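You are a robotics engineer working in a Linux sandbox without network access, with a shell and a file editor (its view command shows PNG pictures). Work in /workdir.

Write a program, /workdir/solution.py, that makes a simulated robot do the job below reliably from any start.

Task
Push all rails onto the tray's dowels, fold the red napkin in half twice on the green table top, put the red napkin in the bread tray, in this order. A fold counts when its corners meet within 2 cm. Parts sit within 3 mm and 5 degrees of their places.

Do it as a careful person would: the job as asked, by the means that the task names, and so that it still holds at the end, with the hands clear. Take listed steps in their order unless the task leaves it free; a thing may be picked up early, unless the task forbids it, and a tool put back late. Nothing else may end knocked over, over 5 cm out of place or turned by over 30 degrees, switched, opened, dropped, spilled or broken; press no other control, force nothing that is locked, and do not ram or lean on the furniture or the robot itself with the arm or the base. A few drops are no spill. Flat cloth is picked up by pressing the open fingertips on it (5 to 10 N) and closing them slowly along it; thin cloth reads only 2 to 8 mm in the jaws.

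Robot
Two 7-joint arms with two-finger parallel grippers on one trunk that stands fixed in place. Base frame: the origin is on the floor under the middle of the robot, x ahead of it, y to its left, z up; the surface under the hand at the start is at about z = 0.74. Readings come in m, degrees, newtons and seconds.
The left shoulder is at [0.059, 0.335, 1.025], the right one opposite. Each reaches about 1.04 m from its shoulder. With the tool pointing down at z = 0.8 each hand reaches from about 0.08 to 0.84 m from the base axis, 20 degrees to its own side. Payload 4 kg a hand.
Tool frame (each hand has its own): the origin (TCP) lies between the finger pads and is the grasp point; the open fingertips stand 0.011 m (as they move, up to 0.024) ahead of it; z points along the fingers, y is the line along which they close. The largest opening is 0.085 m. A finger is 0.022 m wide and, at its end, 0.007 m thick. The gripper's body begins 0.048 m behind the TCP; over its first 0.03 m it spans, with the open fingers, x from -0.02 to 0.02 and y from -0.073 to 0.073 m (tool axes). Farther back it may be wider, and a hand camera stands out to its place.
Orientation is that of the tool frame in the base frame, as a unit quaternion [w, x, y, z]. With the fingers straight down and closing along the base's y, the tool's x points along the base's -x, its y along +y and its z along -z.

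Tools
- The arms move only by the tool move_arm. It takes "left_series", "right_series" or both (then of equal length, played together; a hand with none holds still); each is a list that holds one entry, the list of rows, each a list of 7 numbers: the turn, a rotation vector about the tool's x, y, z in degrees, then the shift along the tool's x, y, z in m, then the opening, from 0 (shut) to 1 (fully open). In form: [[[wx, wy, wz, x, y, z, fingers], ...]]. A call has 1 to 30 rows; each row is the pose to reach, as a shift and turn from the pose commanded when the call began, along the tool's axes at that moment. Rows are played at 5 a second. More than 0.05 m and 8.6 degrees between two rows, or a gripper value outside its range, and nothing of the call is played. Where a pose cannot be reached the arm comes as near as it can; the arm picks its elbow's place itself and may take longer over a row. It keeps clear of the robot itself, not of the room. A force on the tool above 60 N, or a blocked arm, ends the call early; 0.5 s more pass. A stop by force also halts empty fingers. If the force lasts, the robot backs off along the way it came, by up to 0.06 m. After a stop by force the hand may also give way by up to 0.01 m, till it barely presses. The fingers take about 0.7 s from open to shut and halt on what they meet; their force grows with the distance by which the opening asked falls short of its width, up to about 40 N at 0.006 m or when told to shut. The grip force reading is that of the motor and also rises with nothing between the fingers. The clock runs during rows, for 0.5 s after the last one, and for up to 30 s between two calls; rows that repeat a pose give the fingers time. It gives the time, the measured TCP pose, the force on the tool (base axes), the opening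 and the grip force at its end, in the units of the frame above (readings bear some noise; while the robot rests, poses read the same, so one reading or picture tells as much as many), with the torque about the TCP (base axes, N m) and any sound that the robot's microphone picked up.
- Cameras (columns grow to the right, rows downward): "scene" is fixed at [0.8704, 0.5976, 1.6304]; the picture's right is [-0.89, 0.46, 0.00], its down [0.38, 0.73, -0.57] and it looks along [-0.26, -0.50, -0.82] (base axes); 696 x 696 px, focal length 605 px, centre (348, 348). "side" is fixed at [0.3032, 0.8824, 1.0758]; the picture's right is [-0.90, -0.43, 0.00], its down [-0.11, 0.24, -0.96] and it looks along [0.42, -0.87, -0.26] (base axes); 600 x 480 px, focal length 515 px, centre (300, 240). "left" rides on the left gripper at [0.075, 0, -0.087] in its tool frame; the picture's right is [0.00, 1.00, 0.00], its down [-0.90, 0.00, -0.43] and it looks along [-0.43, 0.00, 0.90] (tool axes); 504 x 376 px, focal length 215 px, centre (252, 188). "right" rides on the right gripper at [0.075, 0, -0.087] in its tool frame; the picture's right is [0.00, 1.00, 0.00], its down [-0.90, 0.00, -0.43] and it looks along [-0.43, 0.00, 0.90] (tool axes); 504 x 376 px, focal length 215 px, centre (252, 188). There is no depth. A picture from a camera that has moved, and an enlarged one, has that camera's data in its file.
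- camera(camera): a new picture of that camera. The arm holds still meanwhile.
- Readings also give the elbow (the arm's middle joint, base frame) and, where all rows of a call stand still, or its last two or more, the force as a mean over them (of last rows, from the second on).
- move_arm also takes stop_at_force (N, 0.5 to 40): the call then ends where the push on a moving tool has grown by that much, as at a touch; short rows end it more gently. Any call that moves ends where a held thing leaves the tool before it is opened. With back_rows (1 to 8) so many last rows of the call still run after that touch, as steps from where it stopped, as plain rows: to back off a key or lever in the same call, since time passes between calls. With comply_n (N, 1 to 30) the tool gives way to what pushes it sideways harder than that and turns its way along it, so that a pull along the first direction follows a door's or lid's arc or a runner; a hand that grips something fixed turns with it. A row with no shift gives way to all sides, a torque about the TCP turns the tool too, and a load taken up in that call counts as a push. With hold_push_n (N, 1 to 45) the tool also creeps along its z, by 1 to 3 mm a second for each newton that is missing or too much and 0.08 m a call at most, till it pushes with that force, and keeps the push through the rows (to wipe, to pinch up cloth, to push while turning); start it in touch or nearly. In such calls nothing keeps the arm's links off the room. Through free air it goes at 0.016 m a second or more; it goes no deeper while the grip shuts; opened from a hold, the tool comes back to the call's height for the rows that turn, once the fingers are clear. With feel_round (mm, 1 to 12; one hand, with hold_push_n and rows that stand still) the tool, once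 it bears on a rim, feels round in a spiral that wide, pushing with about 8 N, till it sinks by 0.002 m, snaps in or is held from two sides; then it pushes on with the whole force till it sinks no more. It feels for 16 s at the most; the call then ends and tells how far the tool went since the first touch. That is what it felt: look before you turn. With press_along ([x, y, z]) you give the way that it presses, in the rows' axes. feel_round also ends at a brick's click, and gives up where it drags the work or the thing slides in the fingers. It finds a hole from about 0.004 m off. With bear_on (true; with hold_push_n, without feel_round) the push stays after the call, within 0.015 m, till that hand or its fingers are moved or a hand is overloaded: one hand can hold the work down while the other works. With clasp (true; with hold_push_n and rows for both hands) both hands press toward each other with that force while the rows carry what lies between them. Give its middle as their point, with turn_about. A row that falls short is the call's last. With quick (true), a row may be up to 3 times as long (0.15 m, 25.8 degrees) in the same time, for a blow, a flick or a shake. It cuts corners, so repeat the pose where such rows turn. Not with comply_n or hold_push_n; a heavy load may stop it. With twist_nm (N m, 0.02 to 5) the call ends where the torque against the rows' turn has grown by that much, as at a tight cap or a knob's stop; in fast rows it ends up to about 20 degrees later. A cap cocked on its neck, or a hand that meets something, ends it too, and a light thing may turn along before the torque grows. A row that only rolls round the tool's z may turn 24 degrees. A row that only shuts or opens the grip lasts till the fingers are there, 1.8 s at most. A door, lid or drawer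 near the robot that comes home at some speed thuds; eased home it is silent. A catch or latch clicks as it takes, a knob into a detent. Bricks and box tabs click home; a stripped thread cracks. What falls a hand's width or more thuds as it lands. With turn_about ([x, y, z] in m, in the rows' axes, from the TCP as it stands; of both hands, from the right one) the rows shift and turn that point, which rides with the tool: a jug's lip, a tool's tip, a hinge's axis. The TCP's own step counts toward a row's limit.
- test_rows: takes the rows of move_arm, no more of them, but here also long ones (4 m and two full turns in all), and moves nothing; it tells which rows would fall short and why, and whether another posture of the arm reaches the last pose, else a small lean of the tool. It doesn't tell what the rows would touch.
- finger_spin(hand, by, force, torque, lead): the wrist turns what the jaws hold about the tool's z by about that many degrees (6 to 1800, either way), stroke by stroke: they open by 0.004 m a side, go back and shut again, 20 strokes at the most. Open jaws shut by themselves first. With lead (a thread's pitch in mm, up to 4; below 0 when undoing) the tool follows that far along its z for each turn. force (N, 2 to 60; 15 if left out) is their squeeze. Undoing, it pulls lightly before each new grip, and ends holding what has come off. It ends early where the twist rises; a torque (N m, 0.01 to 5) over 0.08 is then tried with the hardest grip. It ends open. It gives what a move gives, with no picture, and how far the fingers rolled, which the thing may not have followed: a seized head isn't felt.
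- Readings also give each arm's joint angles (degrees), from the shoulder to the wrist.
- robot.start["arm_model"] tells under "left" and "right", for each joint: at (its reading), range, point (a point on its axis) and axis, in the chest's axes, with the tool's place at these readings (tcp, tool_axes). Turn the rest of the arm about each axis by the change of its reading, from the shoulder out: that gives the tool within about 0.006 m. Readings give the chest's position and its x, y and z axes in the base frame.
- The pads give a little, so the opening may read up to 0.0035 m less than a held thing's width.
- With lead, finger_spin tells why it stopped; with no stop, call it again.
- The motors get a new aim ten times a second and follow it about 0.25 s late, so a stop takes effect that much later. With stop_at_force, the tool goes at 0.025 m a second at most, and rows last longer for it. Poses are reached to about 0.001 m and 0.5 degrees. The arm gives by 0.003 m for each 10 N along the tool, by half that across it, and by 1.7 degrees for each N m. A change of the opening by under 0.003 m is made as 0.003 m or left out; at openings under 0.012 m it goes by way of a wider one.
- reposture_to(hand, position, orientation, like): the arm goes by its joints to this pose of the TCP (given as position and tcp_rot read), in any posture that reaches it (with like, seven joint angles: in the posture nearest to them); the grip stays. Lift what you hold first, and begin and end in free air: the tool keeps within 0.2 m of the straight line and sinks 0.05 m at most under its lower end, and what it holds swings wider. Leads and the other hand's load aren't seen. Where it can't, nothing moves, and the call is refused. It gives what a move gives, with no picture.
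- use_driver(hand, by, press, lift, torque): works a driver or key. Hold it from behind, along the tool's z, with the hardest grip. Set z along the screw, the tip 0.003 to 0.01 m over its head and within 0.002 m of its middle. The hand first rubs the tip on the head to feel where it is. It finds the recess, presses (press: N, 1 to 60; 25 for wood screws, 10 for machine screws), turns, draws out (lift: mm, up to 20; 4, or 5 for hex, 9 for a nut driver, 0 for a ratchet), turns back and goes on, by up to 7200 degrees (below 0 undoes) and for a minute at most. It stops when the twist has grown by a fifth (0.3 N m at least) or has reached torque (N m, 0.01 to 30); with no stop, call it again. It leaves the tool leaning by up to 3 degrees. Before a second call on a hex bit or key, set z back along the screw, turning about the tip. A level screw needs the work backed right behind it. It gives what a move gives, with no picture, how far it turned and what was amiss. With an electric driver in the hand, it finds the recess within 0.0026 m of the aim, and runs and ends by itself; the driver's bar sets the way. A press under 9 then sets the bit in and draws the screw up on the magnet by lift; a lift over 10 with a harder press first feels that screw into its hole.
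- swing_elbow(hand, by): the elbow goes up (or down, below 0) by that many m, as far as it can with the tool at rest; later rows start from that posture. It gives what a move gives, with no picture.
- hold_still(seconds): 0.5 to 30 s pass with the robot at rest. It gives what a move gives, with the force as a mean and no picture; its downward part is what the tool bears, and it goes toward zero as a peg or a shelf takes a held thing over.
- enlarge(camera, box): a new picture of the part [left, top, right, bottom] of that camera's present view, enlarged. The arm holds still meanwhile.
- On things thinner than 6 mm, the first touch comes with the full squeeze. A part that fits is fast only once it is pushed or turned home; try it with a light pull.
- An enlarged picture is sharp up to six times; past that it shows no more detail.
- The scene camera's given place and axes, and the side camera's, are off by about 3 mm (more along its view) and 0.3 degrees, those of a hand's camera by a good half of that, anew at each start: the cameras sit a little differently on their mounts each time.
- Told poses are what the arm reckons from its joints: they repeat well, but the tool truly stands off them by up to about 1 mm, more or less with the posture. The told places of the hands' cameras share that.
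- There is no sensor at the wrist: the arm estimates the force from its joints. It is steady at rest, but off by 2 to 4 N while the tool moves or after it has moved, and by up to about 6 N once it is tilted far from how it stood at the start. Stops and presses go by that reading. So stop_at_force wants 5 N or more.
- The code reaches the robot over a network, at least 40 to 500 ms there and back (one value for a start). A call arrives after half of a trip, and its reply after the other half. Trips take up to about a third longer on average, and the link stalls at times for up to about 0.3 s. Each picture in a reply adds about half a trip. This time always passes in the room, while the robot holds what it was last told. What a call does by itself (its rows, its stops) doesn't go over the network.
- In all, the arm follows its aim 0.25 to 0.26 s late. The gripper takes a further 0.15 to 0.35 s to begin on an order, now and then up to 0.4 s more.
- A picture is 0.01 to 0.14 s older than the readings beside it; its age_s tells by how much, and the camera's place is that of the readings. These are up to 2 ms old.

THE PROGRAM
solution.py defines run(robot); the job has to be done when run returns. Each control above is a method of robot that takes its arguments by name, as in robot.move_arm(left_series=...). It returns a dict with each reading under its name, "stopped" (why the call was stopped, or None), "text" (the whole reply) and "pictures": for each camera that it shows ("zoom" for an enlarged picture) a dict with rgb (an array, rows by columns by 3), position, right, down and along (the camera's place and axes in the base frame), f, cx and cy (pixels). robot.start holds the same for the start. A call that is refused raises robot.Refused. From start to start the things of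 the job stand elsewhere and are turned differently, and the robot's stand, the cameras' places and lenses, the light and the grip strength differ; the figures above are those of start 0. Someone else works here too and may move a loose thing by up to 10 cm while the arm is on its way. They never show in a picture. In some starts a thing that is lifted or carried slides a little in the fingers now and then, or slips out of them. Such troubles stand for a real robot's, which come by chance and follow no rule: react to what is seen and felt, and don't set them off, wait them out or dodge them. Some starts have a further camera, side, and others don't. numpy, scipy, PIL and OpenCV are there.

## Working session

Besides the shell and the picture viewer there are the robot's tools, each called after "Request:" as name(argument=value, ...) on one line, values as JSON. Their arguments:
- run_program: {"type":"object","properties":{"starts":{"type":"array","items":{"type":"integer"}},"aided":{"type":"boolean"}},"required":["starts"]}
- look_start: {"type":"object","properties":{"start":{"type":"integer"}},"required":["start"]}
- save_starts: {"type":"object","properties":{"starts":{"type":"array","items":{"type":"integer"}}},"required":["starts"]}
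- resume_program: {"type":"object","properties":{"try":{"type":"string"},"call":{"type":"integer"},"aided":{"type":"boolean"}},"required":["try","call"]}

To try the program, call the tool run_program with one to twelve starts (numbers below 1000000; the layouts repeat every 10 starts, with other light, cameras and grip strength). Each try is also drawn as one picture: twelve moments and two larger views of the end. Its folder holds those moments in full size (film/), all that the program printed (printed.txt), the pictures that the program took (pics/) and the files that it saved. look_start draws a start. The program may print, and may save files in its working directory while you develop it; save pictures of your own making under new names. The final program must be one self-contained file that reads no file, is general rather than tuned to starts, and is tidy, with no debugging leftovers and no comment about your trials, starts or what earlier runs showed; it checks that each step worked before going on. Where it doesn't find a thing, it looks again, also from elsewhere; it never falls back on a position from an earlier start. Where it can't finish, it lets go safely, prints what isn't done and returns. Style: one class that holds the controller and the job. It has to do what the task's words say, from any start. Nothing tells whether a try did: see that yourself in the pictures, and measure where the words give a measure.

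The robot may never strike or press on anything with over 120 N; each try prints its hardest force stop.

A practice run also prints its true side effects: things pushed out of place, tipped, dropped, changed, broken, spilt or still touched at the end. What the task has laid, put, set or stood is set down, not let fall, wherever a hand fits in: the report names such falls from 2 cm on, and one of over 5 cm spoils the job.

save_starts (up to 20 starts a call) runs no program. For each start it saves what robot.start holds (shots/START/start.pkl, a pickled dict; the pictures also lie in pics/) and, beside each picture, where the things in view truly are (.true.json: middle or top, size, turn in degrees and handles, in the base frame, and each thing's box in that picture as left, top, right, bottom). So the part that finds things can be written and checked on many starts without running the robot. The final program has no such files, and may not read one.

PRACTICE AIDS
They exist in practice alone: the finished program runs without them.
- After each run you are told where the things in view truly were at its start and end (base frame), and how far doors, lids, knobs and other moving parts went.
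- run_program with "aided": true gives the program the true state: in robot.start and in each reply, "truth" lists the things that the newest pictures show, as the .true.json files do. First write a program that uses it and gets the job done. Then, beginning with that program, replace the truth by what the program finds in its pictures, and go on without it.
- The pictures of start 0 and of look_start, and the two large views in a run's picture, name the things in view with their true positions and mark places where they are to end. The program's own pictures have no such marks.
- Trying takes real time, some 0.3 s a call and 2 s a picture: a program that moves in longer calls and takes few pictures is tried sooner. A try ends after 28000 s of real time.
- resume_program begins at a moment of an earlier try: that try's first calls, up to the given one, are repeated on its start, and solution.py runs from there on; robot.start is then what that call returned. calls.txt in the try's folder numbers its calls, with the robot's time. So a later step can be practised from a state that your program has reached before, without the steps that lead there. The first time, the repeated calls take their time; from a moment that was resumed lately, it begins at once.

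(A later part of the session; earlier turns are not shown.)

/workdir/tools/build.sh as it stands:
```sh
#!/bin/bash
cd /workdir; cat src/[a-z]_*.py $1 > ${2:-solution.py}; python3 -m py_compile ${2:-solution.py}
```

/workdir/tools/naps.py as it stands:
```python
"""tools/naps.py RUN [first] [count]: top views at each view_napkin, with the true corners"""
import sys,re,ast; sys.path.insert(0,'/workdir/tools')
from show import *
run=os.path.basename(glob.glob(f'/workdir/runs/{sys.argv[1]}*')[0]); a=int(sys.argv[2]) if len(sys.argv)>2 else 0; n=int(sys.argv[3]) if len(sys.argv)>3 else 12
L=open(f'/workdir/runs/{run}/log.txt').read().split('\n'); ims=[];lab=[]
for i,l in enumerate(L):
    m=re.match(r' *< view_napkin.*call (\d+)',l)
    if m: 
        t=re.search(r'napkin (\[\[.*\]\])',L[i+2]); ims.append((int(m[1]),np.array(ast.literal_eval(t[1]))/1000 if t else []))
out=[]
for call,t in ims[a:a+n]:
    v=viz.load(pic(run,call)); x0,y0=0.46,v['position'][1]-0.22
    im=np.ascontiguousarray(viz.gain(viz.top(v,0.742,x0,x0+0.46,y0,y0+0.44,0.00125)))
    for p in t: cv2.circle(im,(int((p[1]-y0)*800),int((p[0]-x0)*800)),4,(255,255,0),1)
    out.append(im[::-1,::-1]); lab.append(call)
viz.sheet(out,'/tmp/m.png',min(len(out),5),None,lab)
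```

View /tmp/m.png

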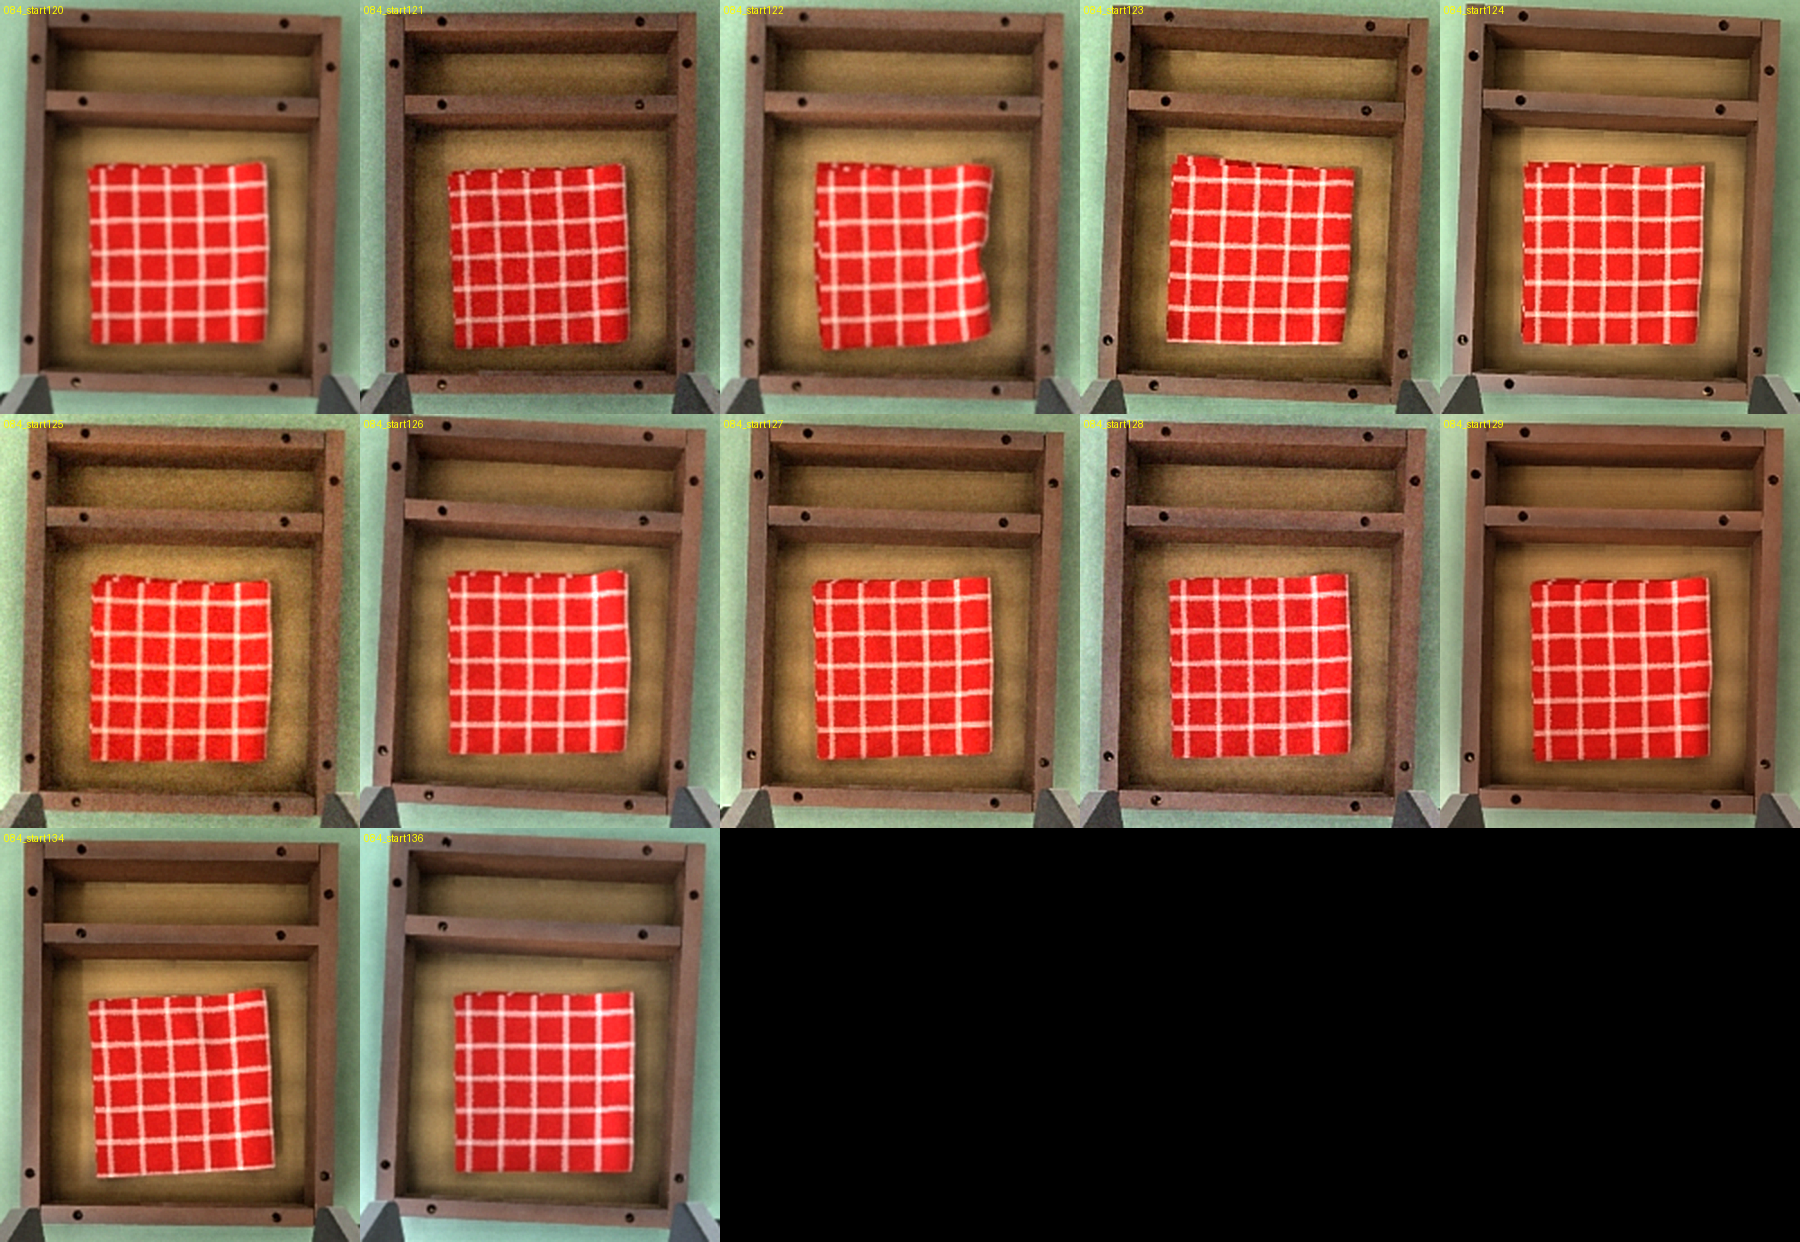

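```bash
cd /workdir; awk '/^> spread/{f=1} f' runs/084_start123/log.txt | grep -v "swivel\|fit_body\|find_hole\|track_tray\|  tray P\|touch $\|own_corners\|> pinch\|> hang\|> lay_out\|gaps\|lies_in" | cut -c1-190 | sed -n 1,75p
```

```text
> spread (view, 0)  [call 197 t=294]
< view_napkin = view [call 217 cpu 0.1]
   sides [0.2719 0.3174] fill 0.95 folds None
   napkin [[614,152,741],[636,-168,741],[809,-129,742],[830,158,749]] open 0.78 pairs [177 216 287 320 342 379]
< lies_open = True [call 217 cpu 0.2]
> drag (P([ 0.6271 -0.0085  0.74  ]|[4.4 0.  0. ]), -0.0160)  [call 217 t=340]
< view_napkin = view [call 224 cpu 0.1]
   sides [0.2691 0.3167] fill 0.96 folds 0
   napkin [[485,160,737],[484,-159,733],[660,-132,742],[700,152,749]] open 0.79 pairs [178 215 286 319 340 378]
> fold (P([ 0.4839 -0.0009  0.74  ]|[-1.4  0.   0. ]), 0.3156)  [call 224 t=354]
  > scoop (P([ 0.4839 -0.0009  0.74  ]|[-1.4  0.   0. ]), 0.3156, {left: 0.1338, right: -0.1338}, -0.0000)  [call 224 t=354]
      lower corner ([0.561  0.1586 0.742 ], -47.1993, 0.9094, 0.9161019)
       napkin [[708,160,910],[714,-157,909],[558,-164,743],[560,160,744]] open 0.53 pairs [222 227 317 324 389 394]
      lower corner ([ 0.5569 -0.158   0.742 ], 38.8007, 0.8345, 0.7888932)
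       napkin [[708,159,910],[714,-157,910],[558,-164,743],[560,160,744]] open 0.53 pairs [222 228 316 324 389 393]
      lower corner ([0.561  0.1591 0.742 ], -46.7415, 0.9852, 0.9471334)
       napkin [[630,159,850],[634,-158,851],[558,-164,743],[560,160,744]] open 0.5 pairs [127 132 317 324 343 347]
      lower corner ([ 0.5589 -0.161   0.742 ], 44.7585, 0.9683, 0.8954993)
       napkin [[630,159,850],[634,-158,851],[558,-164,743],[560,160,744]] open 0.5 pairs [127 132 317 324 343 347]
  < view_napkin = view [call 244 cpu 0.1]
     sides [0.162 0.324] fill 0.98 folds 0
     napkin [[560,162,743],[559,-161,743],[557,-164,742],[560,160,741]] open 0.5 pairs [  2   3 321 323 324 326]
< view_napkin = view [call 246 cpu 0.1]
   sides [0.16  0.324] fill 0.98 folds 1
   napkin [[560,162,743],[559,-161,743],[557,-164,742],[560,160,741]] open 0.5 pairs [  2   3 321 323 324 326]
> drag (P([ 0.6385 -0.1605  0.74  ]|[90.  0.  0.]), 0.0350)  [call 246 t=395]
< view_napkin = view [call 252 cpu 0.1]
   sides [0.164  0.3248] fill 0.95 folds 1
   napkin [[808,124,743],[533,50,741],[510,39,744],[816,128,741]] open 0.5 pairs [  9  25 284 293 309 318]
> drag (P([ 0.5324 -0.038   0.74  ]|[15.6  0.   0. ]), 0.0350)  [call 252 t=411]
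< view_napkin = view [call 258 cpu 0.1]
   sides [0.1652 0.3252] fill 0.94 folds 1
   napkin [[827,98,743],[549,73,741],[520,62,744],[837,101,741]] open 0.5 pairs [ 10  31 279 289 309 319]
> drag (P([ 0.532  -0.0155  0.74  ]|[5.9 0.  0. ]), -0.0180)  [call 258 t=421]
< view_napkin = view [call 264 cpu 0.1]
   sides [0.1634 0.3264] fill 0.95 folds 1
   napkin [[786,89,744],[505,86,741],[476,78,736],[796,92,741]] open 0.5 pairs [ 10  30 281 291 310 320]
> fold (P([ 0.4795 -0.0016  0.74  ]|[1.7 0.  0. ]), 0.1493)  [call 264 t=431]
  > scoop (P([ 0.4795 -0.0016  0.74  ]|[1.7 0.  0. ]), 0.1493, {left: 0.0507, right: -0.0507}, 17)  [call 264 t=431]
      lower corner ([0.5767 0.1005 0.742 ], -55.1993, 0.7975, 0.92592794)
       napkin [[553,71,741],[723,84,890],[719,76,916],[575,101,741]] open 0.29 pairs [ 27  37 210 226 228 241]
      lower corner ([ 0.5482 -0.0689  0.742 ], 34.8007, 0.9245, 0.67150277)
       napkin [[553,71,741],[723,84,890],[719,76,916],[575,101,741]] open 0.29 pairs [ 27  37 210 226 228 241]
! fold: the lower edge does not lie flat [call 277]
Once more: the lower edge does not lie flat
      reposture_to [283] left t=480.7 left -4 right 20 [0.5598, 0.3598, 1.02] [10.1, 11.9, 18.1, 104.3, -10.2, 39.8, 13.1] None
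< view_napkin = view [call 287 cpu 0.1]
   sides [0.1727 0.3421] fill 0.91 folds 1
   napkin [[550,68,741],[875,84,742],[895,75,742],[571,101,741]] open 0.53 pairs [ 21  39 304 325 325 345]
> drag (P([0.5526 0.0112 0.74  ]|[-1.  0.  0.]), -0.0150)  [call 287 t=485]
< view_napkin = view [call 293 cpu 0.1]
   sides [0.1724 0.346 ] fill 0.91 folds 1
   napkin [[482,57,738],[809,74,742],[829,66,742],[502,90,741]] open 0.53 pairs [ 21  38 307 327 327 347]
< lies_open = False [call 293 cpu 0.0]
> drape (view)  [call 293 t=496]
< drape = False [call 293 cpu 0.1]
> spread (view, 1)  [call 293 t=496]
< view_napkin = view [call 309 cpu 0.1]
   sides [0.205  0.3432] fill 0.67 folds None
   napkin [[620,45,744],[473,-16,734],[618,-39,741],[912,-6,769]] open 0.48 pairs [ 84 146 159 297 297 440]
< lies_open = False [call 309 cpu 0.0]
> drape (view)  [call 309 t=532]
< drape = False [call 309 cpu 0.1]
> spread (view, 0)  [call 309 t=532]
< view_napkin = view [call 329 cpu 0.1]
   sides [0.25  0.309] fill 0.61 folds None
   napkin [[856,-129,741],[774,5,743],[874,42,741],[572,19,741]] open 0.45 pairs [106 157 171 202 302 320]
< lies_open = False [call 329 cpu 0.0]
> drape (view)  [call 329 t=580]
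< drape = False [call 329 cpu 0.1]
> spread (view, 0)  [call 329 t=580]
< view_napkin = view [call 350 cpu 0.1]
   sides [0.2348 0.2894] fill 0.73 folds None
   napkin [[774,-50,741],[794,-28,744],[870,67,741],[606,59,741]] open 0.46 pairs [ 29 121 151 200 207 264]
< lies_open = False [call 350 cpu 0.0]
```

```bash
cd /workdir; python3 tools/naps.py 084_start123 3 5; sed -n '/call 246 t=395/,/call 252 cpu/p' runs/084_start123/log.txt | cut -c1-200;  echo; sed -n '/^> drag (P(\[ 0.6[0-9 ]* -0.1[56]/,/view_napkin/p' runs/084_start120/log.txt | cut -c1-200 | head -12; for d in runs/08[14]_*; do echo ${d#runs/} $(grep -A12 '^> drag (P(\[ 0.6[0-9 ]* -0.1[0-9]' $d/log.txt | grep -m2 "pairs\|^> drag" | sed 's/.*|\[//; s/.*pairs/pairs/' | cut -c1-28) "->" $(awk '/^> drag \(P\(\[ 0.6[0-9 ]* -0.1[0-9]/{f=1;next} f&&/^> drag/{print $0; exit}' $d/log.txt | sed 's/> drag (P(//' | cut -c1-36); done
```

```text
> drag (P([ 0.6385 -0.1605  0.74  ]|[90.  0.  0.]), 0.0350)  [call 246 t=395]
      swivel [247] left -10 right 7 [-18.0, 41.3, 20.5] [3.3, 48.6, 16.6]
      swivel [248] left -10 right 7 [-18.0, 41.3, 20.5] [3.5, 45.3, 16.6]
      [248] row 8 (right hand): touch 
      swivel [249] left -10 right -17 [-18.0, 41.3, 20.5] [-9.9, 71.9, -74.9]
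      swivel [250] left -10 right -17 [-18.0, 41.3, 20.5] [-9.5, 78.7, -74.1]
      swivel [251] left -10 right -7 [-18.0, 41.3, 20.5] [12.0, 50.8, -47.8]
< view_napkin = view [call 252 cpu 0.1]

> drag (P([ 0.633  -0.1605  0.74  ]|[90.  0.  0.]), 0.0350)  [call 238 t=345]
      swivel [239] left -14 right 6 [-23.7, 42.5, 25.9] [2.5, 47.2, 16.7]
      swivel [240] left -14 right 6 [-23.7, 42.5, 25.8] [2.7, 44.1, 16.7]
      [240] row 8 (right hand): touch 
      swivel [241] left -14 right -18 [-23.7, 42.5, 25.8] [-10.7, 70.9, -74.2]
      swivel [242] left -14 right -18 [-23.7, 42.5, 25.8] [-10.7, 70.9, -74.1]
      swivel [243] left -14 right -17 [-23.7, 42.5, 25.8] [-10.0, 78.4, -74.3]
      swivel [244] left -14 right -8 [-23.7, 42.5, 25.8] [11.7, 50.8, -47.9]
< view_napkin = view [call 245 cpu 0.1]
081_start100 90. 0. 0.]), 0.0350) [cal pairs [ 3 7 314 315 321 3 -> [ 0.5322 -0.0089 0.74 ]|[4.5 0. 0
081_start101 90.4 0. 0. ]), 0.0350) [ pairs [ 1 3 318 319 320 3 -> [ 0.5335 -0.0131 0.74 ]|[4.7 0. 0
081_start102 90. 0. 0.]), 0.0350) [cal pairs [ 3 8 318 320 321 3 -> [ 0.5335 -0.001 0.74 ]|[0. 0. 0.]
081_start103 88.9 0. 0. ]), 0.0350) [ pairs [ 3 3 318 319 320 3 -> [ 0.531 -0.0037 0.74 ]|[0.4 0. 0
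081_start104 87.8 0. 0. ]), 0.0350) [ pairs [ 3 3 315 316 317 3 -> [ 0.5335 -0.0035 0.74 ]|[0. 0. 0.]
081_start105 90. 0. 0.]), 0.0350) [cal pairs [ 3 5 316 318 321 3 -> [ 0.5324 -0.01 0.74 ]|[4.3 0. 0
081_start106 88.7 0. 0. ]), 0.0350) [ pairs [ 5 6 315 315 320 3 -> [ 0.5347 -0.0102 0.74 ]|[4.1 0. 0
081_start107 90. 0. 0.]), 0.0350) [cal pairs [ 3 7 316 317 322 3 -> [ 0.5362 -0.0106 0.74 ]|[3.7 0. 0
081_start108 88.3 0. 0. ]), 0.0350) [ pairs [ 1 3 319 320 320 3 -> [ 0.5288 -0.0046 0.74 ]|[2.1 0. 0
081_start109 89.6 0. 0. ]), 0.0350) [ pairs [ 1 4 317 318 321 3 -> [ 0.536 -0.0002 0.74 ]|[-0.4 0.
081_start114 89.5 0. 0. ]), 0.0350) [ pairs [ 1 5 319 319 322 3 -> [ 0.5385 -0.004 0.74 ]|[0.9 0. 0
081_start116 89.2 0. 0. ]), 0.0350) [ pairs [ 2 3 319 320 321 3 -> [ 0.5335 -0.0031 0.74 ]|[-0.4 0.
084_start120 90. 0. 0.]), 0.0350) [cal pairs [ 4 4 319 319 323 3 -> [ 0.5331 -0.0085 0.74 ]|[1.6 0. 0
084_start121 90. 0. 0.]), 0.0350) [cal pairs [ 2 4 314 315 318 3 -> [ 0.531 -0.0235 0.74 ]|[9.2 0. 0
084_start122 89.6 0. 0. ]), 0.0350) [ pairs [ 3 5 317 318 322 3 -> [ 0.5351 -0.0079 0.74 ]|[3.9 0. 0
084_start123 90. 0. 0.]), 0.0350) [cal pairs [ 9 25 284 293 309 3 -> [ 0.5324 -0.038 0.74 ]|[15.6 0.
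084_start124 91.8 0. 0. ]), 0.0350) [ pairs [ 2 7 316 318 318 3 -> [ 0.5351 -0.0075 0.74 ]|[1.8 0. 0
084_start125 90. 0. 0.]), 0.0350) [cal pairs [ 2 5 318 318 322 3 -> [ 0.5341 -0.0138 0.74 ]|[6.3 0. 0
084_start126 89.1 0. 0. ]), 0.0350) [ pairs [ 4 4 319 319 323 3 -> [ 0.5326 -0.0078 0.74 ]|[3.8 0. 0
084_start127 90. 0. 0.]), 0.0350) [cal pairs [ 2 4 317 318 321 3 -> [ 0.5321 -0.0051 0.74 ]|[2.6 0. 0
084_start128 89.5 0. 0. ]), 0.0350) [ pairs [ 2 2 318 319 319 3 -> [ 0.5337 -0.0053 0.74 ]|[1.7 0. 0
084_start129 92.3 0. 0. ]), 0.0350) [ pairs [ 1 4 313 313 317 3 -> [ 0.5304 -0.0098 0.74 ]|[4.5 0. 0
084_start134 90. 0. 0.]), 0.0350) [cal pairs [ 2 6 316 316 321 3 -> [ 0.5351 -0.001 0.74 ]|[0.4 0. 0
084_start136 88.3 0. 0. ]), 0.0350) [ pairs [ 2 4 318 319 322 3 -> [ 0.535 -0.0027 0.74 ]|[0.4 0. 0
```

View /tmp/m.png

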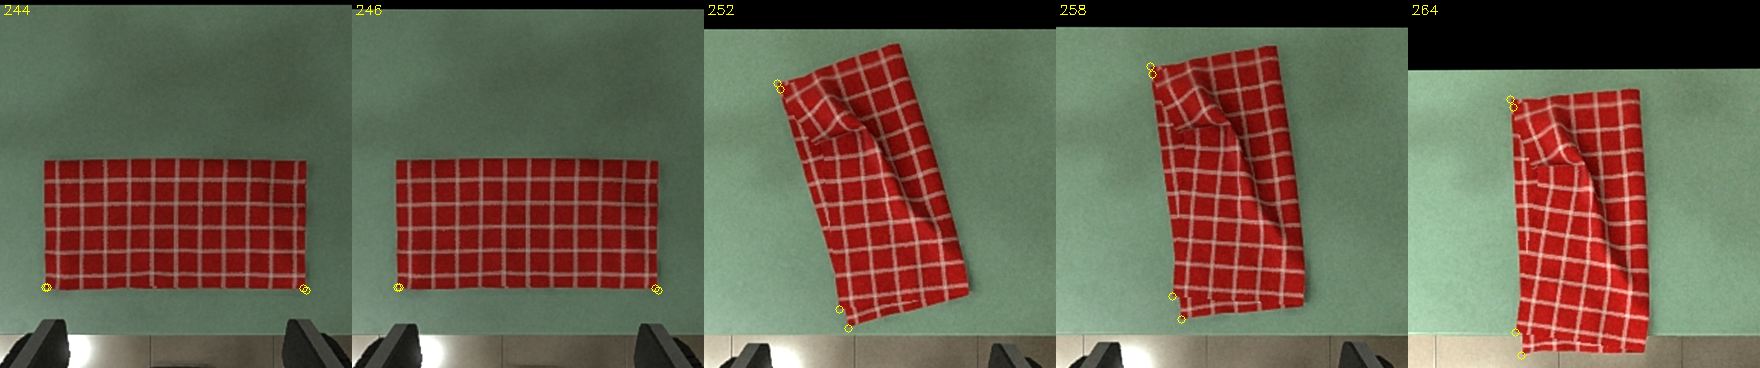

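```bash
cd /workdir; tools/build.sh ""; grep -n "truth\|open(\|pickle\|import" solution.py
```

```text
2:from collections import namedtuple
3:from contextlib import suppress
4:from itertools import combinations, permutations
6:import cv2
7:import numpy as np
8:from scipy.ndimage import uniform_filter1d
9:from scipy.spatial.transform import Rotation
1255:            if self.half_open():
1263:    def half_open(self):
1266:    def lies_open(self, view):
1453:        if len(corners) != 1 or not self.half_open():
1639:                    self.folds = 0 if self.lies_open(view) else None
```

Request:
run_program(starts=[200,201,202,203,204,205,206,207,208,209,214,219])

```text
start 200: the program ran to its end; ended at 519 s after 316 calls; force stops 0; side effects: none; picture: runs/085_start200/film.png
truly, at the start (base frame, m): short tray rail middle [0.644, 0.134, 0.755], turned 4.0 degrees; short tray rail middle [0.663, 0.295, 0.755], turned -179.0 degrees; short tray rail middle [0.706, 0.21, 0.755], turned 12.0 degrees; long tray rail middle [0.709, 0.053, 0.755], turned 8.0 degrees; long tray rail middle [0.765, 0.38, 0.755], turned 3.0 degrees; red napkin middle [0.696, -0.08, 0.758], its own corners [[0.727, -0.055, 0.741], [0.767, -0.117, 0.759], [0.688, -0.214, 0.741], [0.616, 0.012, 0.741]], 32% lying open; green table top top [0.77, -0.08, 0.74], turned -90.0 degrees; bread tray inside top [0.675, -0.415, 0.752], turned -90.0 degrees
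truly, at the end (base frame, m): short tray rail middle [0.869, -0.426, 0.767], turned -92.0 degrees; short tray rail middle [0.557, -0.417, 0.767], turned 88.0 degrees; short tray rail middle [0.798, -0.423, 0.767], turned -92.0 degrees; long tray rail middle [0.709, -0.547, 0.767], turned -2.0 degrees; long tray rail middle [0.717, -0.295, 0.767], turned -2.0 degrees; red napkin middle [0.676, -0.419, 0.754], its own corners [[0.756, -0.342, 0.753], [0.752, -0.344, 0.757], [0.753, -0.338, 0.757], [0.756, -0.34, 0.755]], 27% lying open; green table top top [0.77, -0.08, 0.74], turned -90.0 degrees; bread tray inside top [0.677, -0.42, 0.752], turned -92.0 degrees; bread tray middle [0.713, -0.421, 0.758], turned -92.0 degrees
Once more: stopped in row 5 (right hand): the held thing left the tool; the commanded pose is now the measured one
The rails are on their dowels, and the folded napkin lies in the tray.

start 201: the program ran to its end; ended at 554 s after 316 calls; force stops 0; side effects: none; picture: runs/085_start201/film.png
truly, at the start (base frame, m): short tray rail middle [0.658, 0.085, 0.755], turned -162.0 degrees; short tray rail middle [0.747, 0.191, 0.755], turned 179.0 degrees; short tray rail middle [0.71, 0.241, 0.755], turned 0.0 degrees; long tray rail middle [0.72, 0.303, 0.755], turned -8.0 degrees; long tray rail middle [0.691, 0.423, 0.755], turned -13.0 degrees; red napkin middle [0.696, -0.08, 0.758], its own corners [[0.727, -0.055, 0.741], [0.767, -0.117, 0.759], [0.688, -0.214, 0.741], [0.616, 0.012, 0.741]], 32% lying open; green table top top [0.77, -0.08, 0.74], turned -90.0 degrees; bread tray inside top [0.675, -0.415, 0.752], turned -90.0 degrees; bread tray middle [0.71, -0.415, 0.758], turned -90.0 degrees
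truly, at the end (base frame, m): short tray rail middle [0.867, -0.422, 0.767], turned 88.0 degrees; short tray rail middle [0.796, -0.421, 0.767], turned 88.0 degrees; short tray rail middle [0.555, -0.414, 0.767], turned -91.0 degrees; long tray rail middle [0.708, -0.545, 0.767], turned -1.0 degrees; long tray rail middle [0.714, -0.293, 0.767], turned -1.0 degrees; red napkin middle [0.679, -0.417, 0.754], its own corners [[0.76, -0.341, 0.753], [0.752, -0.337, 0.757], [0.751, -0.335, 0.757], [0.757, -0.338, 0.755]], 26% lying open; green table top top [0.77, -0.08, 0.74], turned -90.0 degrees; bread tray inside top [0.675, -0.418, 0.752], turned -92.0 degrees; bread tray middle [0.711, -0.418, 0.758], turned -92.0 degrees
The rails are on their dowels, and the folded napkin lies in the tray.

start 202: the program ran to its end; ended at 600 s after 318 calls; force stops 0; side effects: none; picture: runs/085_start202/film.png
truly, at the start (base frame, m): short tray rail middle [0.731, 0.133, 0.755], turned 172.0 degrees; short tray rail middle [0.701, 0.193, 0.755], turned 5.0 degrees; short tray rail middle [0.691, 0.261, 0.755], turned 3.0 degrees; long tray rail middle [0.739, 0.313, 0.755], turned -2.0 degrees; long tray rail middle [0.78, 0.397, 0.755], turned 9.0 degrees; red napkin middle [0.689, -0.113, 0.753], its own corners [[0.724, -0.092, 0.74], [0.78, -0.139, 0.757], [0.687, -0.262, 0.741], [0.578, -0.015, 0.741]], 38% lying open; green table top top [0.77, -0.08, 0.74], turned -90.0 degrees; bread tray inside top [0.675, -0.415, 0.752], turned -90.0 degrees; bread tray middle [0.71, -0.415, 0.758], turned -90.0 degrees
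truly, at the end (base frame, m): short tray rail middle [0.868, -0.428, 0.767], turned 87.0 degrees; short tray rail middle [0.797, -0.425, 0.767], turned -92.0 degrees; short tray rail middle [0.556, -0.415, 0.767], turned -92.0 degrees; long tray rail middle [0.707, -0.547, 0.767], turned -2.0 degrees; long tray rail middle [0.718, -0.295, 0.767], turned -2.0 degrees; red napkin middle [0.678, -0.417, 0.754], its own corners [[0.76, -0.343, 0.753], [0.757, -0.341, 0.757], [0.756, -0.341, 0.757], [0.758, -0.341, 0.755]], 25% lying open; green table top top [0.77, -0.08, 0.74], turned -90.0 degrees; bread tray inside top [0.677, -0.42, 0.752], turned -92.0 degrees; bread tray middle [0.712, -0.422, 0.758], turned -92.0 degrees
Once more: the jaws did not close on the rail
The rails are on their dowels, and the folded napkin lies in the tray.

start 203: the program ran to its end; ended at 579 s after 304 calls; force stops 0; side effects: none; picture: runs/085_start203/film.png
truly, at the start (base frame, m): short tray rail middle [0.714, 0.057, 0.755], turned 26.0 degrees; short tray rail middle [0.641, 0.372, 0.755], turned -151.0 degrees; short tray rail middle [0.694, 0.165, 0.755], turned 12.0 degrees; long tray rail middle [0.701, 0.235, 0.755], turned -4.0 degrees; long tray rail middle [0.726, 0.281, 0.755], turned -1.0 degrees; red napkin middle [0.696, -0.13, 0.758], its own corners [[0.727, -0.105, 0.741], [0.767, -0.167, 0.759], [0.688, -0.264, 0.741], [0.616, -0.038, 0.741]], 32% lying open; green table top top [0.77, -0.13, 0.74], turned -90.0 degrees; bread tray inside top [0.675, -0.465, 0.752], turned -90.0 degrees; bread tray middle [0.71, -0.465, 0.758], turned -90.0 degrees
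truly, at the end (base frame, m): short tray rail middle [0.867, -0.474, 0.767], turned -91.0 degrees; short tray rail middle [0.556, -0.467, 0.767], turned 89.0 degrees; short tray rail middle [0.796, -0.473, 0.767], turned -91.0 degrees; long tray rail middle [0.709, -0.597, 0.767], turned -1.0 degrees; long tray rail middle [0.715, -0.345, 0.767], turned -1.0 degrees; red napkin middle [0.675, -0.471, 0.754], its own corners [[0.754, -0.395, 0.753], [0.749, -0.392, 0.756], [0.75, -0.389, 0.756], [0.753, -0.393, 0.753]], 27% lying open; green table top top [0.77, -0.13, 0.74], turned -90.0 degrees; bread tray inside top [0.676, -0.47, 0.752], turned -91.0 degrees; bread tray middle [0.712, -0.47, 0.758], turned -91.0 degrees
The rails are on their dowels, and the folded napkin lies in the tray.

start 204: the program ran to its end; ended at 577 s after 325 calls; force stops 0; side effects: none; picture: runs/085_start204/film.png
truly, at the start (base frame, m): short tray rail middle [0.707, -0.051, 0.755], turned -1.0 degrees; short tray rail middle [0.811, 0.026, 0.755], turned 6.0 degrees; short tray rail middle [0.693, 0.123, 0.755], turned -167.0 degrees; long tray rail middle [0.71, 0.189, 0.755], turned 0.0 degrees; long tray rail middle [0.777, 0.321, 0.755], turned 2.0 degrees; red napkin middle [0.634, -0.218, 0.755], its own corners [[0.674, -0.182, 0.741], [0.724, -0.252, 0.76], [0.641, -0.31, 0.741], [0.537, -0.122, 0.742]], 36% lying open; green table top top [0.77, -0.18, 0.74], turned -90.0 degrees; bread tray inside top [0.675, -0.515, 0.752], turned -90.0 degrees; bread tray middle [0.71, -0.515, 0.758], turned -90.0 degrees
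truly, at the end (base frame, m): short tray rail middle [0.868, -0.527, 0.767], turned -92.0 degrees; short tray rail middle [0.557, -0.514, 0.767], turned -92.0 degrees; short tray rail middle [0.797, -0.524, 0.767], turned 88.0 degrees; long tray rail middle [0.708, -0.646, 0.767], turned -2.0 degrees; long tray rail middle [0.718, -0.395, 0.767], turned -2.0 degrees; red napkin middle [0.674, -0.522, 0.756], its own corners [[0.761, -0.46, 0.754], [0.748, -0.443, 0.756], [0.755, -0.449, 0.755], [0.758, -0.452, 0.754]], 25% lying open; green table top top [0.77, -0.18, 0.74], turned -90.0 degrees; bread tray inside top [0.677, -0.519, 0.752], turned -92.0 degrees; bread tray middle [0.713, -0.521, 0.758], turned -92.0 degrees
The rails are on their dowels, and the folded napkin lies in the tray.

start 205: the program ran to its end; ended at 650 s after 362 calls; force stops 0; side effects: none; picture: runs/085_start205/film.png
truly, at the start (base frame, m): short tray rail middle [0.709, 0.079, 0.755], turned 175.0 degrees; short tray rail middle [0.717, 0.154, 0.755], turned 12.0 degrees; short tray rail middle [0.645, 0.233, 0.755], turned 3.0 degrees; long tray rail middle [0.736, 0.31, 0.755], turned -7.0 degrees; long tray rail middle [0.739, 0.38, 0.755], turned 176.0 degrees; red napkin middle [0.696, -0.08, 0.758], its own corners [[0.727, -0.055, 0.741], [0.767, -0.117, 0.759], [0.688, -0.214, 0.741], [0.616, 0.012, 0.741]], 32% lying open; green table top top [0.77, -0.08, 0.74], turned -90.0 degrees; bread tray inside top [0.675, -0.415, 0.752], turned -90.0 degrees; bread tray middle [0.71, -0.415, 0.758], turned -90.0 degrees
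truly, at the end (base frame, m): short tray rail middle [0.867, -0.423, 0.767], turned 88.0 degrees; short tray rail middle [0.796, -0.421, 0.767], turned -91.0 degrees; short tray rail middle [0.555, -0.415, 0.767], turned -91.0 degrees; long tray rail middle [0.708, -0.545, 0.767], turned -1.0 degrees; long tray rail middle [0.715, -0.293, 0.767], turned 178.0 degrees; red napkin middle [0.675, -0.418, 0.755], its own corners [[0.757, -0.343, 0.753], [0.75, -0.341, 0.759], [0.75, -0.339, 0.759], [0.757, -0.342, 0.756]], 27% lying open; green table top top [0.77, -0.08, 0.74], turned -90.0 degrees; bread tray inside top [0.676, -0.418, 0.752], turned -91.0 degrees; bread tray middle [0.711, -0.419, 0.758], turned -91.0 degrees
Once more: stopped in row 5 (left hand): the held thing left the tool; the commanded pose is now the measured one
Once more: stopped in row 10 (right hand): the held thing left the tool; the commanded pose is now the measured one
The rails are on their dowels, and the folded napkin lies in the tray.

start 206: the program ran to its end; ended at 627 s after 349 calls; force stops 0; side effects: none; picture: runs/085_start206/film.png
truly, at the start (base frame, m): short tray rail middle [0.667, 0.16, 0.755], turned -16.0 degrees; short tray rail middle [0.724, 0.508, 0.755], turned -177.0 degrees; short tray rail middle [0.641, 0.263, 0.755], turned -17.0 degrees; long tray rail middle [0.741, 0.343, 0.755], turned 4.0 degrees; long tray rail middle [0.71, 0.387, 0.755], turned 0.0 degrees; red napkin middle [0.696, -0.03, 0.758], its own corners [[0.727, -0.005, 0.741], [0.767, -0.067, 0.759], [0.688, -0.164, 0.741], [0.616, 0.062, 0.741]], 32% lying open; green table top top [0.77, -0.03, 0.74], turned -90.0 degrees; bread tray inside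 top [0.675, -0.365, 0.752], turned -90.0 degrees
truly, at the end (base frame, m): short tray rail middle [0.867, -0.377, 0.767], turned -92.0 degrees; short tray rail middle [0.556, -0.365, 0.767], turned 88.0 degrees; short tray rail middle [0.796, -0.374, 0.767], turned -92.0 degrees; long tray rail middle [0.707, -0.496, 0.767], turned -2.0 degrees; long tray rail middle [0.716, -0.245, 0.767], turned -2.0 degrees; red napkin middle [0.676, -0.371, 0.754], its own corners [[0.756, -0.294, 0.753], [0.752, -0.294, 0.756], [0.751, -0.289, 0.757], [0.757, -0.293, 0.754]], 26% lying open; green table top top [0.77, -0.03, 0.74], turned -90.0 degrees; bread tray inside top [0.676, -0.37, 0.752], turned -92.0 degrees; bread tray middle [0.711, -0.371, 0.758], turned -92.0 degrees
Once more: the jaws did not close on the rail
Once more: stopped in row 4 (right hand): the held thing left the tool; the commanded pose is now the measured one
The rails are on their dowels, and the folded napkin lies in the tray.

start 207: the program ran to its end; ended at 725 s after 390 calls; force stops 0; side effects: none; picture: runs/085_start207/film.png
truly, at the start (base frame, m): short tray rail middle [0.693, 0.104, 0.755], turned 164.0 degrees; short tray rail middle [0.675, 0.19, 0.755], turned -2.0 degrees; short tray rail middle [0.747, 0.251, 0.755], turned -2.0 degrees; long tray rail middle [0.733, 0.306, 0.755], turned 4.0 degrees; long tray rail middle [0.815, 0.382, 0.755], turned -7.0 degrees; red napkin middle [0.659, -0.129, 0.753], its own corners [[0.69, -0.109, 0.741], [0.746, -0.174, 0.756], [0.667, -0.251, 0.742], [0.57, -0.011, 0.741]], 35% lying open; green table top top [0.77, -0.08, 0.74], turned -90.0 degrees; bread tray inside top [0.675, -0.415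, 0.752], turned -90.0 degrees; bread tray middle [0.71, -0.415, 0.758], turned -90.0 degrees
truly, at the end (base frame, m): short tray rail middle [0.866, -0.421, 0.767], turned 89.0 degrees; short tray rail middle [0.795, -0.419, 0.767], turned -91.0 degrees; short tray rail middle [0.554, -0.415, 0.767], turned -91.0 degrees; long tray rail middle [0.708, -0.543, 0.767], turned -1.0 degrees; long tray rail middle [0.713, -0.292, 0.767], turned -1.0 degrees; red napkin middle [0.678, -0.42, 0.754], its own corners [[0.759, -0.344, 0.753], [0.755, -0.345, 0.758], [0.752, -0.34, 0.759], [0.758, -0.344, 0.754]], 26% lying open; green table top top [0.77, -0.08, 0.74], turned -90.0 degrees; bread tray inside top [0.675, -0.417, 0.752], turned -91.0 degrees; bread tray middle [0.71, -0.418, 0.758], turned -91.0 degrees
Once more: the jaws did not close on the rail
Once more: stopped in row 7 (left hand): the held thing left the tool; the commanded pose is now the measured one
Once more: stopped in row 7 (right hand): the held thing left the tool; the commanded pose is now the measured one
Once more: stopped in row 4 (right hand): the held thing left the tool; the commanded pose is now the measured one
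The rails are on their dowels, and the folded napkin lies in the tray.

start 208: the program ran to its end; ended at 618 s after 312 calls; force stops 0; side effects: none; picture: runs/085_start208/film.png
truly, at the start (base frame, m): short tray rail middle [0.71, 0.095, 0.755], turned 0.0 degrees; short tray rail middle [0.72, 0.144, 0.755], turned -171.0 degrees; short tray rail middle [0.688, 0.043, 0.755], turned -9.0 degrees; long tray rail middle [0.752, 0.25, 0.755], turned -5.0 degrees; long tray rail middle [0.729, 0.364, 0.755], turned 176.0 degrees; red napkin middle [0.696, -0.13, 0.758], its own corners [[0.727, -0.105, 0.741], [0.767, -0.167, 0.759], [0.688, -0.264, 0.741], [0.616, -0.038, 0.741]], 32% lying open; green table top top [0.77, -0.13, 0.74], turned -90.0 degrees; bread tray inside top [0.675, -0.465, 0.752], turned -90.0 degrees; bread tray middle [0.71, -0.465, 0.758], turned -90.0 degrees
truly, at the end (base frame, m): short tray rail middle [0.799, -0.475, 0.767], turned -93.0 degrees; short tray rail middle [0.557, -0.464, 0.767], turned 88.0 degrees; short tray rail middle [0.869, -0.478, 0.767], turned -93.0 degrees; long tray rail middle [0.708, -0.597, 0.767], turned -3.0 degrees; long tray rail middle [0.72, -0.345, 0.767], turned 177.0 degrees; red napkin middle [0.68, -0.465, 0.754], its own corners [[0.764, -0.393, 0.753], [0.757, -0.39, 0.758], [0.759, -0.389, 0.757], [0.76, -0.389, 0.755]], 26% lying open; green table top top [0.77, -0.13, 0.74], turned -90.0 degrees; bread tray inside top [0.678, -0.47, 0.752], turned -93.0 degrees; bread tray middle [0.713, -0.471, 0.758], turned -93.0 degrees
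Once more: the jaws did not close on the rail
The rails are on their dowels, and the folded napkin lies in the tray.

start 209: the program ran to its end; ended at 674 s after 322 calls; force stops 0; side effects: none; picture: runs/085_start209/film.png
truly, at the start (base frame, m): short tray rail middle [0.71, 0.145, 0.755], turned 0.0 degrees; short tray rail middle [0.691, 0.04, 0.755], turned -176.0 degrees; short tray rail middle [0.672, 0.185, 0.755], turned -2.0 degrees; long tray rail middle [0.744, 0.265, 0.755], turned -6.0 degrees; long tray rail middle [0.692, 0.431, 0.755], turned -175.0 degrees; red napkin middle [0.696, -0.126, 0.754], its own corners [[0.732, -0.104, 0.741], [0.778, -0.134, 0.766], [0.67, -0.257, 0.741], [0.6, -0.018, 0.741]], 37% lying open; green table top top [0.77, -0.08, 0.74], turned -90.0 degrees; bread tray inside top [0.675, -0.415, 0.752], turned -90.0 degrees; bread tray middle [0.71, -0.415, 0.758], turned -90.0 degrees
truly, at the end (base frame, m): short tray rail middle [0.798, -0.425, 0.767], turned -92.0 degrees; short tray rail middle [0.869, -0.428, 0.767], turned 87.0 degrees; short tray rail middle [0.557, -0.416, 0.767], turned -92.0 degrees; long tray rail middle [0.708, -0.548, 0.767], turned -2.0 degrees; long tray rail middle [0.718, -0.297, 0.767], turned 178.0 degrees; red napkin middle [0.678, -0.422, 0.754], its own corners [[0.76, -0.349, 0.753], [0.756, -0.348, 0.758], [0.752, -0.341, 0.757], [0.761, -0.347, 0.757]], 26% lying open; green table top top [0.77, -0.08, 0.74], turned -90.0 degrees; bread tray inside top [0.677, -0.421, 0.752], turned -92.0 degrees; bread tray middle [0.713, -0.422, 0.758], turned -92.0 degrees
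Once more: the jaws did not close on the rail
The rails are on their dowels, and the folded napkin lies in the tray.

start 214: the program ran to its end; ended at 560 s after 314 calls; force stops 0; side effects: none; picture: runs/085_start214/film.png
truly, at the start (base frame, m): short tray rail middle [0.707, -0.051, 0.755], turned -1.0 degrees; short tray rail middle [0.811, 0.026, 0.755], turned 6.0 degrees; short tray rail middle [0.693, 0.123, 0.755], turned -167.0 degrees; long tray rail middle [0.71, 0.189, 0.755], turned 0.0 degrees; long tray rail middle [0.777, 0.321, 0.755], turned 2.0 degrees; red napkin middle [0.634, -0.218, 0.755], its own corners [[0.674, -0.182, 0.741], [0.724, -0.252, 0.76], [0.641, -0.31, 0.741], [0.537, -0.122, 0.742]], 36% lying open; green table top top [0.77, -0.18, 0.74], turned -90.0 degrees; bread tray inside top [0.675, -0.515, 0.752], turned -90.0 degrees; bread tray middle [0.71, -0.515, 0.758], turned -90.0 degrees
truly, at the end (base frame, m): short tray rail middle [0.868, -0.526, 0.767], turned -92.0 degrees; short tray rail middle [0.556, -0.515, 0.767], turned -92.0 degrees; short tray rail middle [0.797, -0.523, 0.767], turned 88.0 degrees; long tray rail middle [0.708, -0.647, 0.767], turned -2.0 degrees; long tray rail middle [0.717, -0.394, 0.767], turned -2.0 degrees; red napkin middle [0.725, -0.467, 0.763], its own corners [[0.797, -0.455, 0.804], [0.793, -0.444, 0.81], [0.797, -0.45, 0.808], [0.798, -0.449, 0.808]], 22% lying open; green table top top [0.77, -0.18, 0.74], turned -90.0 degrees; bread tray inside top [0.677, -0.519, 0.752], turned -92.0 degrees; bread tray middle [0.712, -0.52, 0.758], turned -92.0 degrees
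Once more: the rail has been moved
Stopped, since a rail is no longer seen on its dowels. Not done: the last check of the rails.

start 219: the program ran to its end; ended at 531 s after 307 calls; force stops 0; side effects: none; picture: runs/085_start219/film.png
truly, at the start (base frame, m): short tray rail middle [0.71, 0.145, 0.755], turned 0.0 degrees; short tray rail middle [0.691, 0.04, 0.755], turned -176.0 degrees; short tray rail middle [0.672, 0.185, 0.755], turned -2.0 degrees; long tray rail middle [0.744, 0.265, 0.755], turned -6.0 degrees; long tray rail middle [0.692, 0.431, 0.755], turned -175.0 degrees; red napkin middle [0.696, -0.126, 0.754], its own corners [[0.732, -0.104, 0.741], [0.778, -0.134, 0.766], [0.67, -0.257, 0.741], [0.6, -0.018, 0.741]], 37% lying open; green table top top [0.77, -0.08, 0.74], turned -90.0 degrees; bread tray inside top [0.675, -0.415, 0.752], turned -90.0 degrees; bread tray middle [0.71, -0.415, 0.758], turned -90.0 degrees
truly, at the end (base frame, m): short tray rail middle [0.798, -0.423, 0.767], turned -92.0 degrees; short tray rail middle [0.869, -0.426, 0.767], turned 88.0 degrees; short tray rail middle [0.558, -0.414, 0.767], turned -92.0 degrees; long tray rail middle [0.709, -0.546, 0.767], turned -2.0 degrees; long tray rail middle [0.718, -0.294, 0.767], turned 178.0 degrees; red napkin middle [0.682, -0.418, 0.754], its own corners [[0.761, -0.341, 0.753], [0.757, -0.34, 0.756], [0.757, -0.338, 0.755], [0.759, -0.339, 0.754]], 26% lying open; green table top top [0.77, -0.08, 0.74], turned -90.0 degrees; bread tray inside top [0.678, -0.419, 0.752], turned -92.0 degrees; bread tray middle [0.713, -0.42, 0.758], turned -92.0 degrees
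Once more: stopped in row 8 (left hand): the held thing left the tool; the commanded pose is now the measured one
The rails are on their dowels, and the folded napkin lies in the tray.
```

```bash
cd /workdir; tail -32 runs/085_start214/calls.txt | tr '\n' ';'; ls runs/085_start214/pics | grep png | tail -14 | tr '\n' ' '; echo; tail -28 runs/085_start204/calls.txt | tr '\n' ';';  ls runs/085_start204/pics | grep png | tail -12 | tr '\n' ' '; cat tools/last.py; cat tools/show.py
```

```text
283 498.9 s move_arm;284 500.9 s move_arm;285 502.8 s move_arm;286 504.8 s move_arm;287 505.0 s camera;288 509.3 s move_arm;289 509.5 s camera;290 511.0 s move_arm;291 513.9 s move_arm;292 516.0 s move_arm;293 517.0 s move_arm;294 518.3 s move_arm;295 520.8 s move_arm;296 523.0 s move_arm;297 526.1 s move_arm;298 526.2 s camera;299 526.6 s camera;300 533.7 s move_arm;301 536.2 s move_arm;302 540.0 s move_arm;303 542.3 s move_arm;304 551.8 s reposture_to;305 552.0 s camera;306 553.6 s move_arm;307 553.8 s camera;308 555.3 s move_arm;309 555.5 s camera;310 555.8 s camera;311 557.7 s move_arm;312 557.9 s camera;313 558.2 s enlarge;314 559.5 s move_arm;306_right.png 312_right.png 314_right.png 322_right.png 328_right.png 330_right.png 340_scene.png 341_left.png 347_right.png 349_right.png 352_right.png 353_scene.png 355_right.png 356_zoom.png 
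298 523.6 s move_arm;299 523.6 s camera;300 526.5 s move_arm;301 528.8 s move_arm;302 530.7 s move_arm;303 531.7 s move_arm;304 533.7 s move_arm;305 533.8 s camera;306 538.3 s move_arm;307 538.4 s camera;308 539.6 s move_arm;309 541.8 s move_arm;310 543.7 s move_arm;311 544.7 s move_arm;312 545.9 s move_arm;313 548.0 s move_arm;314 550.2 s move_arm;315 552.6 s move_arm;316 552.7 s camera;317 559.4 s move_arm;318 561.0 s move_arm;319 563.8 s move_arm;320 565.7 s move_arm;321 574.2 s reposture_to;322 574.3 s camera;323 575.7 s move_arm;324 575.8 s camera;325 577.0 s move_arm;320_left.png 321_right.png 323_left.png 324_right.png 330_right.png 332_right.png 339_right.png 346_right.png 348_right.png 357_scene.png 363_right.png 365_right.png import sys,re; sys.path.insert(0,'/workdir/tools')
from viz import *
d=glob.glob(f'/workdir/runs/{sys.argv[1]}*')[0]; pat=sys.argv[2]; n=int(sys.argv[3]); cols=int(sys.argv[4]); w=int(sys.argv[5])
fs=[f for f in sorted(glob.glob(d+'/pics/*.png')) if re.search(pat,f.split('/')[-1])][-n:]
def fit(im):
    h=int(im.shape[1]*0.75); a=max(0,(im.shape[0]-h)//2+(40 if im.shape[0]==im.shape[1] else 0)); return im[a:a+h]
sheet([gain(fit(load(f)['rgb'])) for f in fs],'/tmp/m.png',cols,w,[f.split('/')[-1][:-4] for f in fs])
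import sys; sys.path[:0]=['/workdir/tools','/tmp']
import viz, pickle, numpy as np, glob, os
from sol import *
class _R: pass
def job(start=0):
    r=_R(); r.start=pickle.load(open(f'/workdir/shots/{start}/start.pkl','rb')); return Job(r)
def masks(v):
    return np.dstack([v['napkin']*255+v['rail']*110+v['tray']*230,v['green']*140+v['tray']*200,v['rail']*255]).astype(np.uint8)
def views(j,run,names):
    d=glob.glob(f'/workdir/runs/{run}*')[0]+'/pics/'
    out=[]
    for n in names:
        f=glob.glob(d+n+'*.png')[0]; cam=os.path.basename(f)[4:-4]
        out.append(j.classify('right' if cam=='zoom' else cam,viz.load(f)))
    return out
import sol, zlib, re
_src=open('/workdir/dev/trace.py').read(); exec(_src[_src.index('def _rich'):_src.index('_RESUME = None')], vars(sol))
def at(run,call):
    """Job with the state after `call` calls of a run (offline)."""
    j=job(0); vars(j).update(sol._rich(pickle.loads(zlib.decompress(pickle.load(open(f'/workdir/runs/{run}/state.pkl','rb'))[call])))); return j
_M=np.array([[0,1,0],[-.9023,0,-.431],[-.431,0,.9023]]).T
def pic(run,call):
    """file of the picture taken by call number `call` (1-based as in log.txt)"""
    d=f'/workdir/runs/{run}'; L=[l.split() for l in open(d+'/calls.txt') if l[0].isdigit()]
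    fs=[f for f in sorted(glob.glob(d+'/pics/*.png')) if not os.path.basename(f).startswith('000')]
    k=[int(l[0]) for l in L if l[-1] in ('camera','enlarge')]
    return fs[k.index(call)-len(k)]
def see(run,call,cam=None):
    """(job, view) for the picture of that call, with the calibrated camera place"""
    j=at(run,call-1); f=pic(run,call); c=viz.load(f); cam=cam or os.path.basename(f)[4:-4].replace('zoom','right')
    class R:
        def camera(s,camera): return {"pictures":{camera:c}}
    j.robot=R()
    if cam in HANDS:
        Rt=np.stack([c['right'],c['down'],c['along']],1)@_M.T; q=Rotation.from_matrix(Rt).as_quat()
        j.now=dict(j.now); j.now.update({cam+'_position':c['position']-Rt@[.075,0,-.087],cam+'_tcp_rot':[q[3],*q[:3]],cam+'_finger_gap':j.opening[cam]*JAW})
    return j,j.look(cam)
def draw(j,v,pose,boxes,z=2):
    im=cv2.resize(viz.gain(v['rgb']),None,fx=z,fy=z); P=lambda u: tuple(np.round(u*z+(z-1)/2).astype(int).tolist())
    for b in boxes:
        pts,nrm,off,_=j.edge_offsets(v,pose,b,0.003)
        for u in project(v,pose.p+j.outline(v,pose,b)[0]@pose.R.T): cv2.circle(im,P(u),1,(255,255,0),-1)
        for u in project(v,pose.p+pts@pose.R.T)+nrm*off[:,None]: cv2.circle(im,P(u),1,(255,0,255),-1)
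    return im
```

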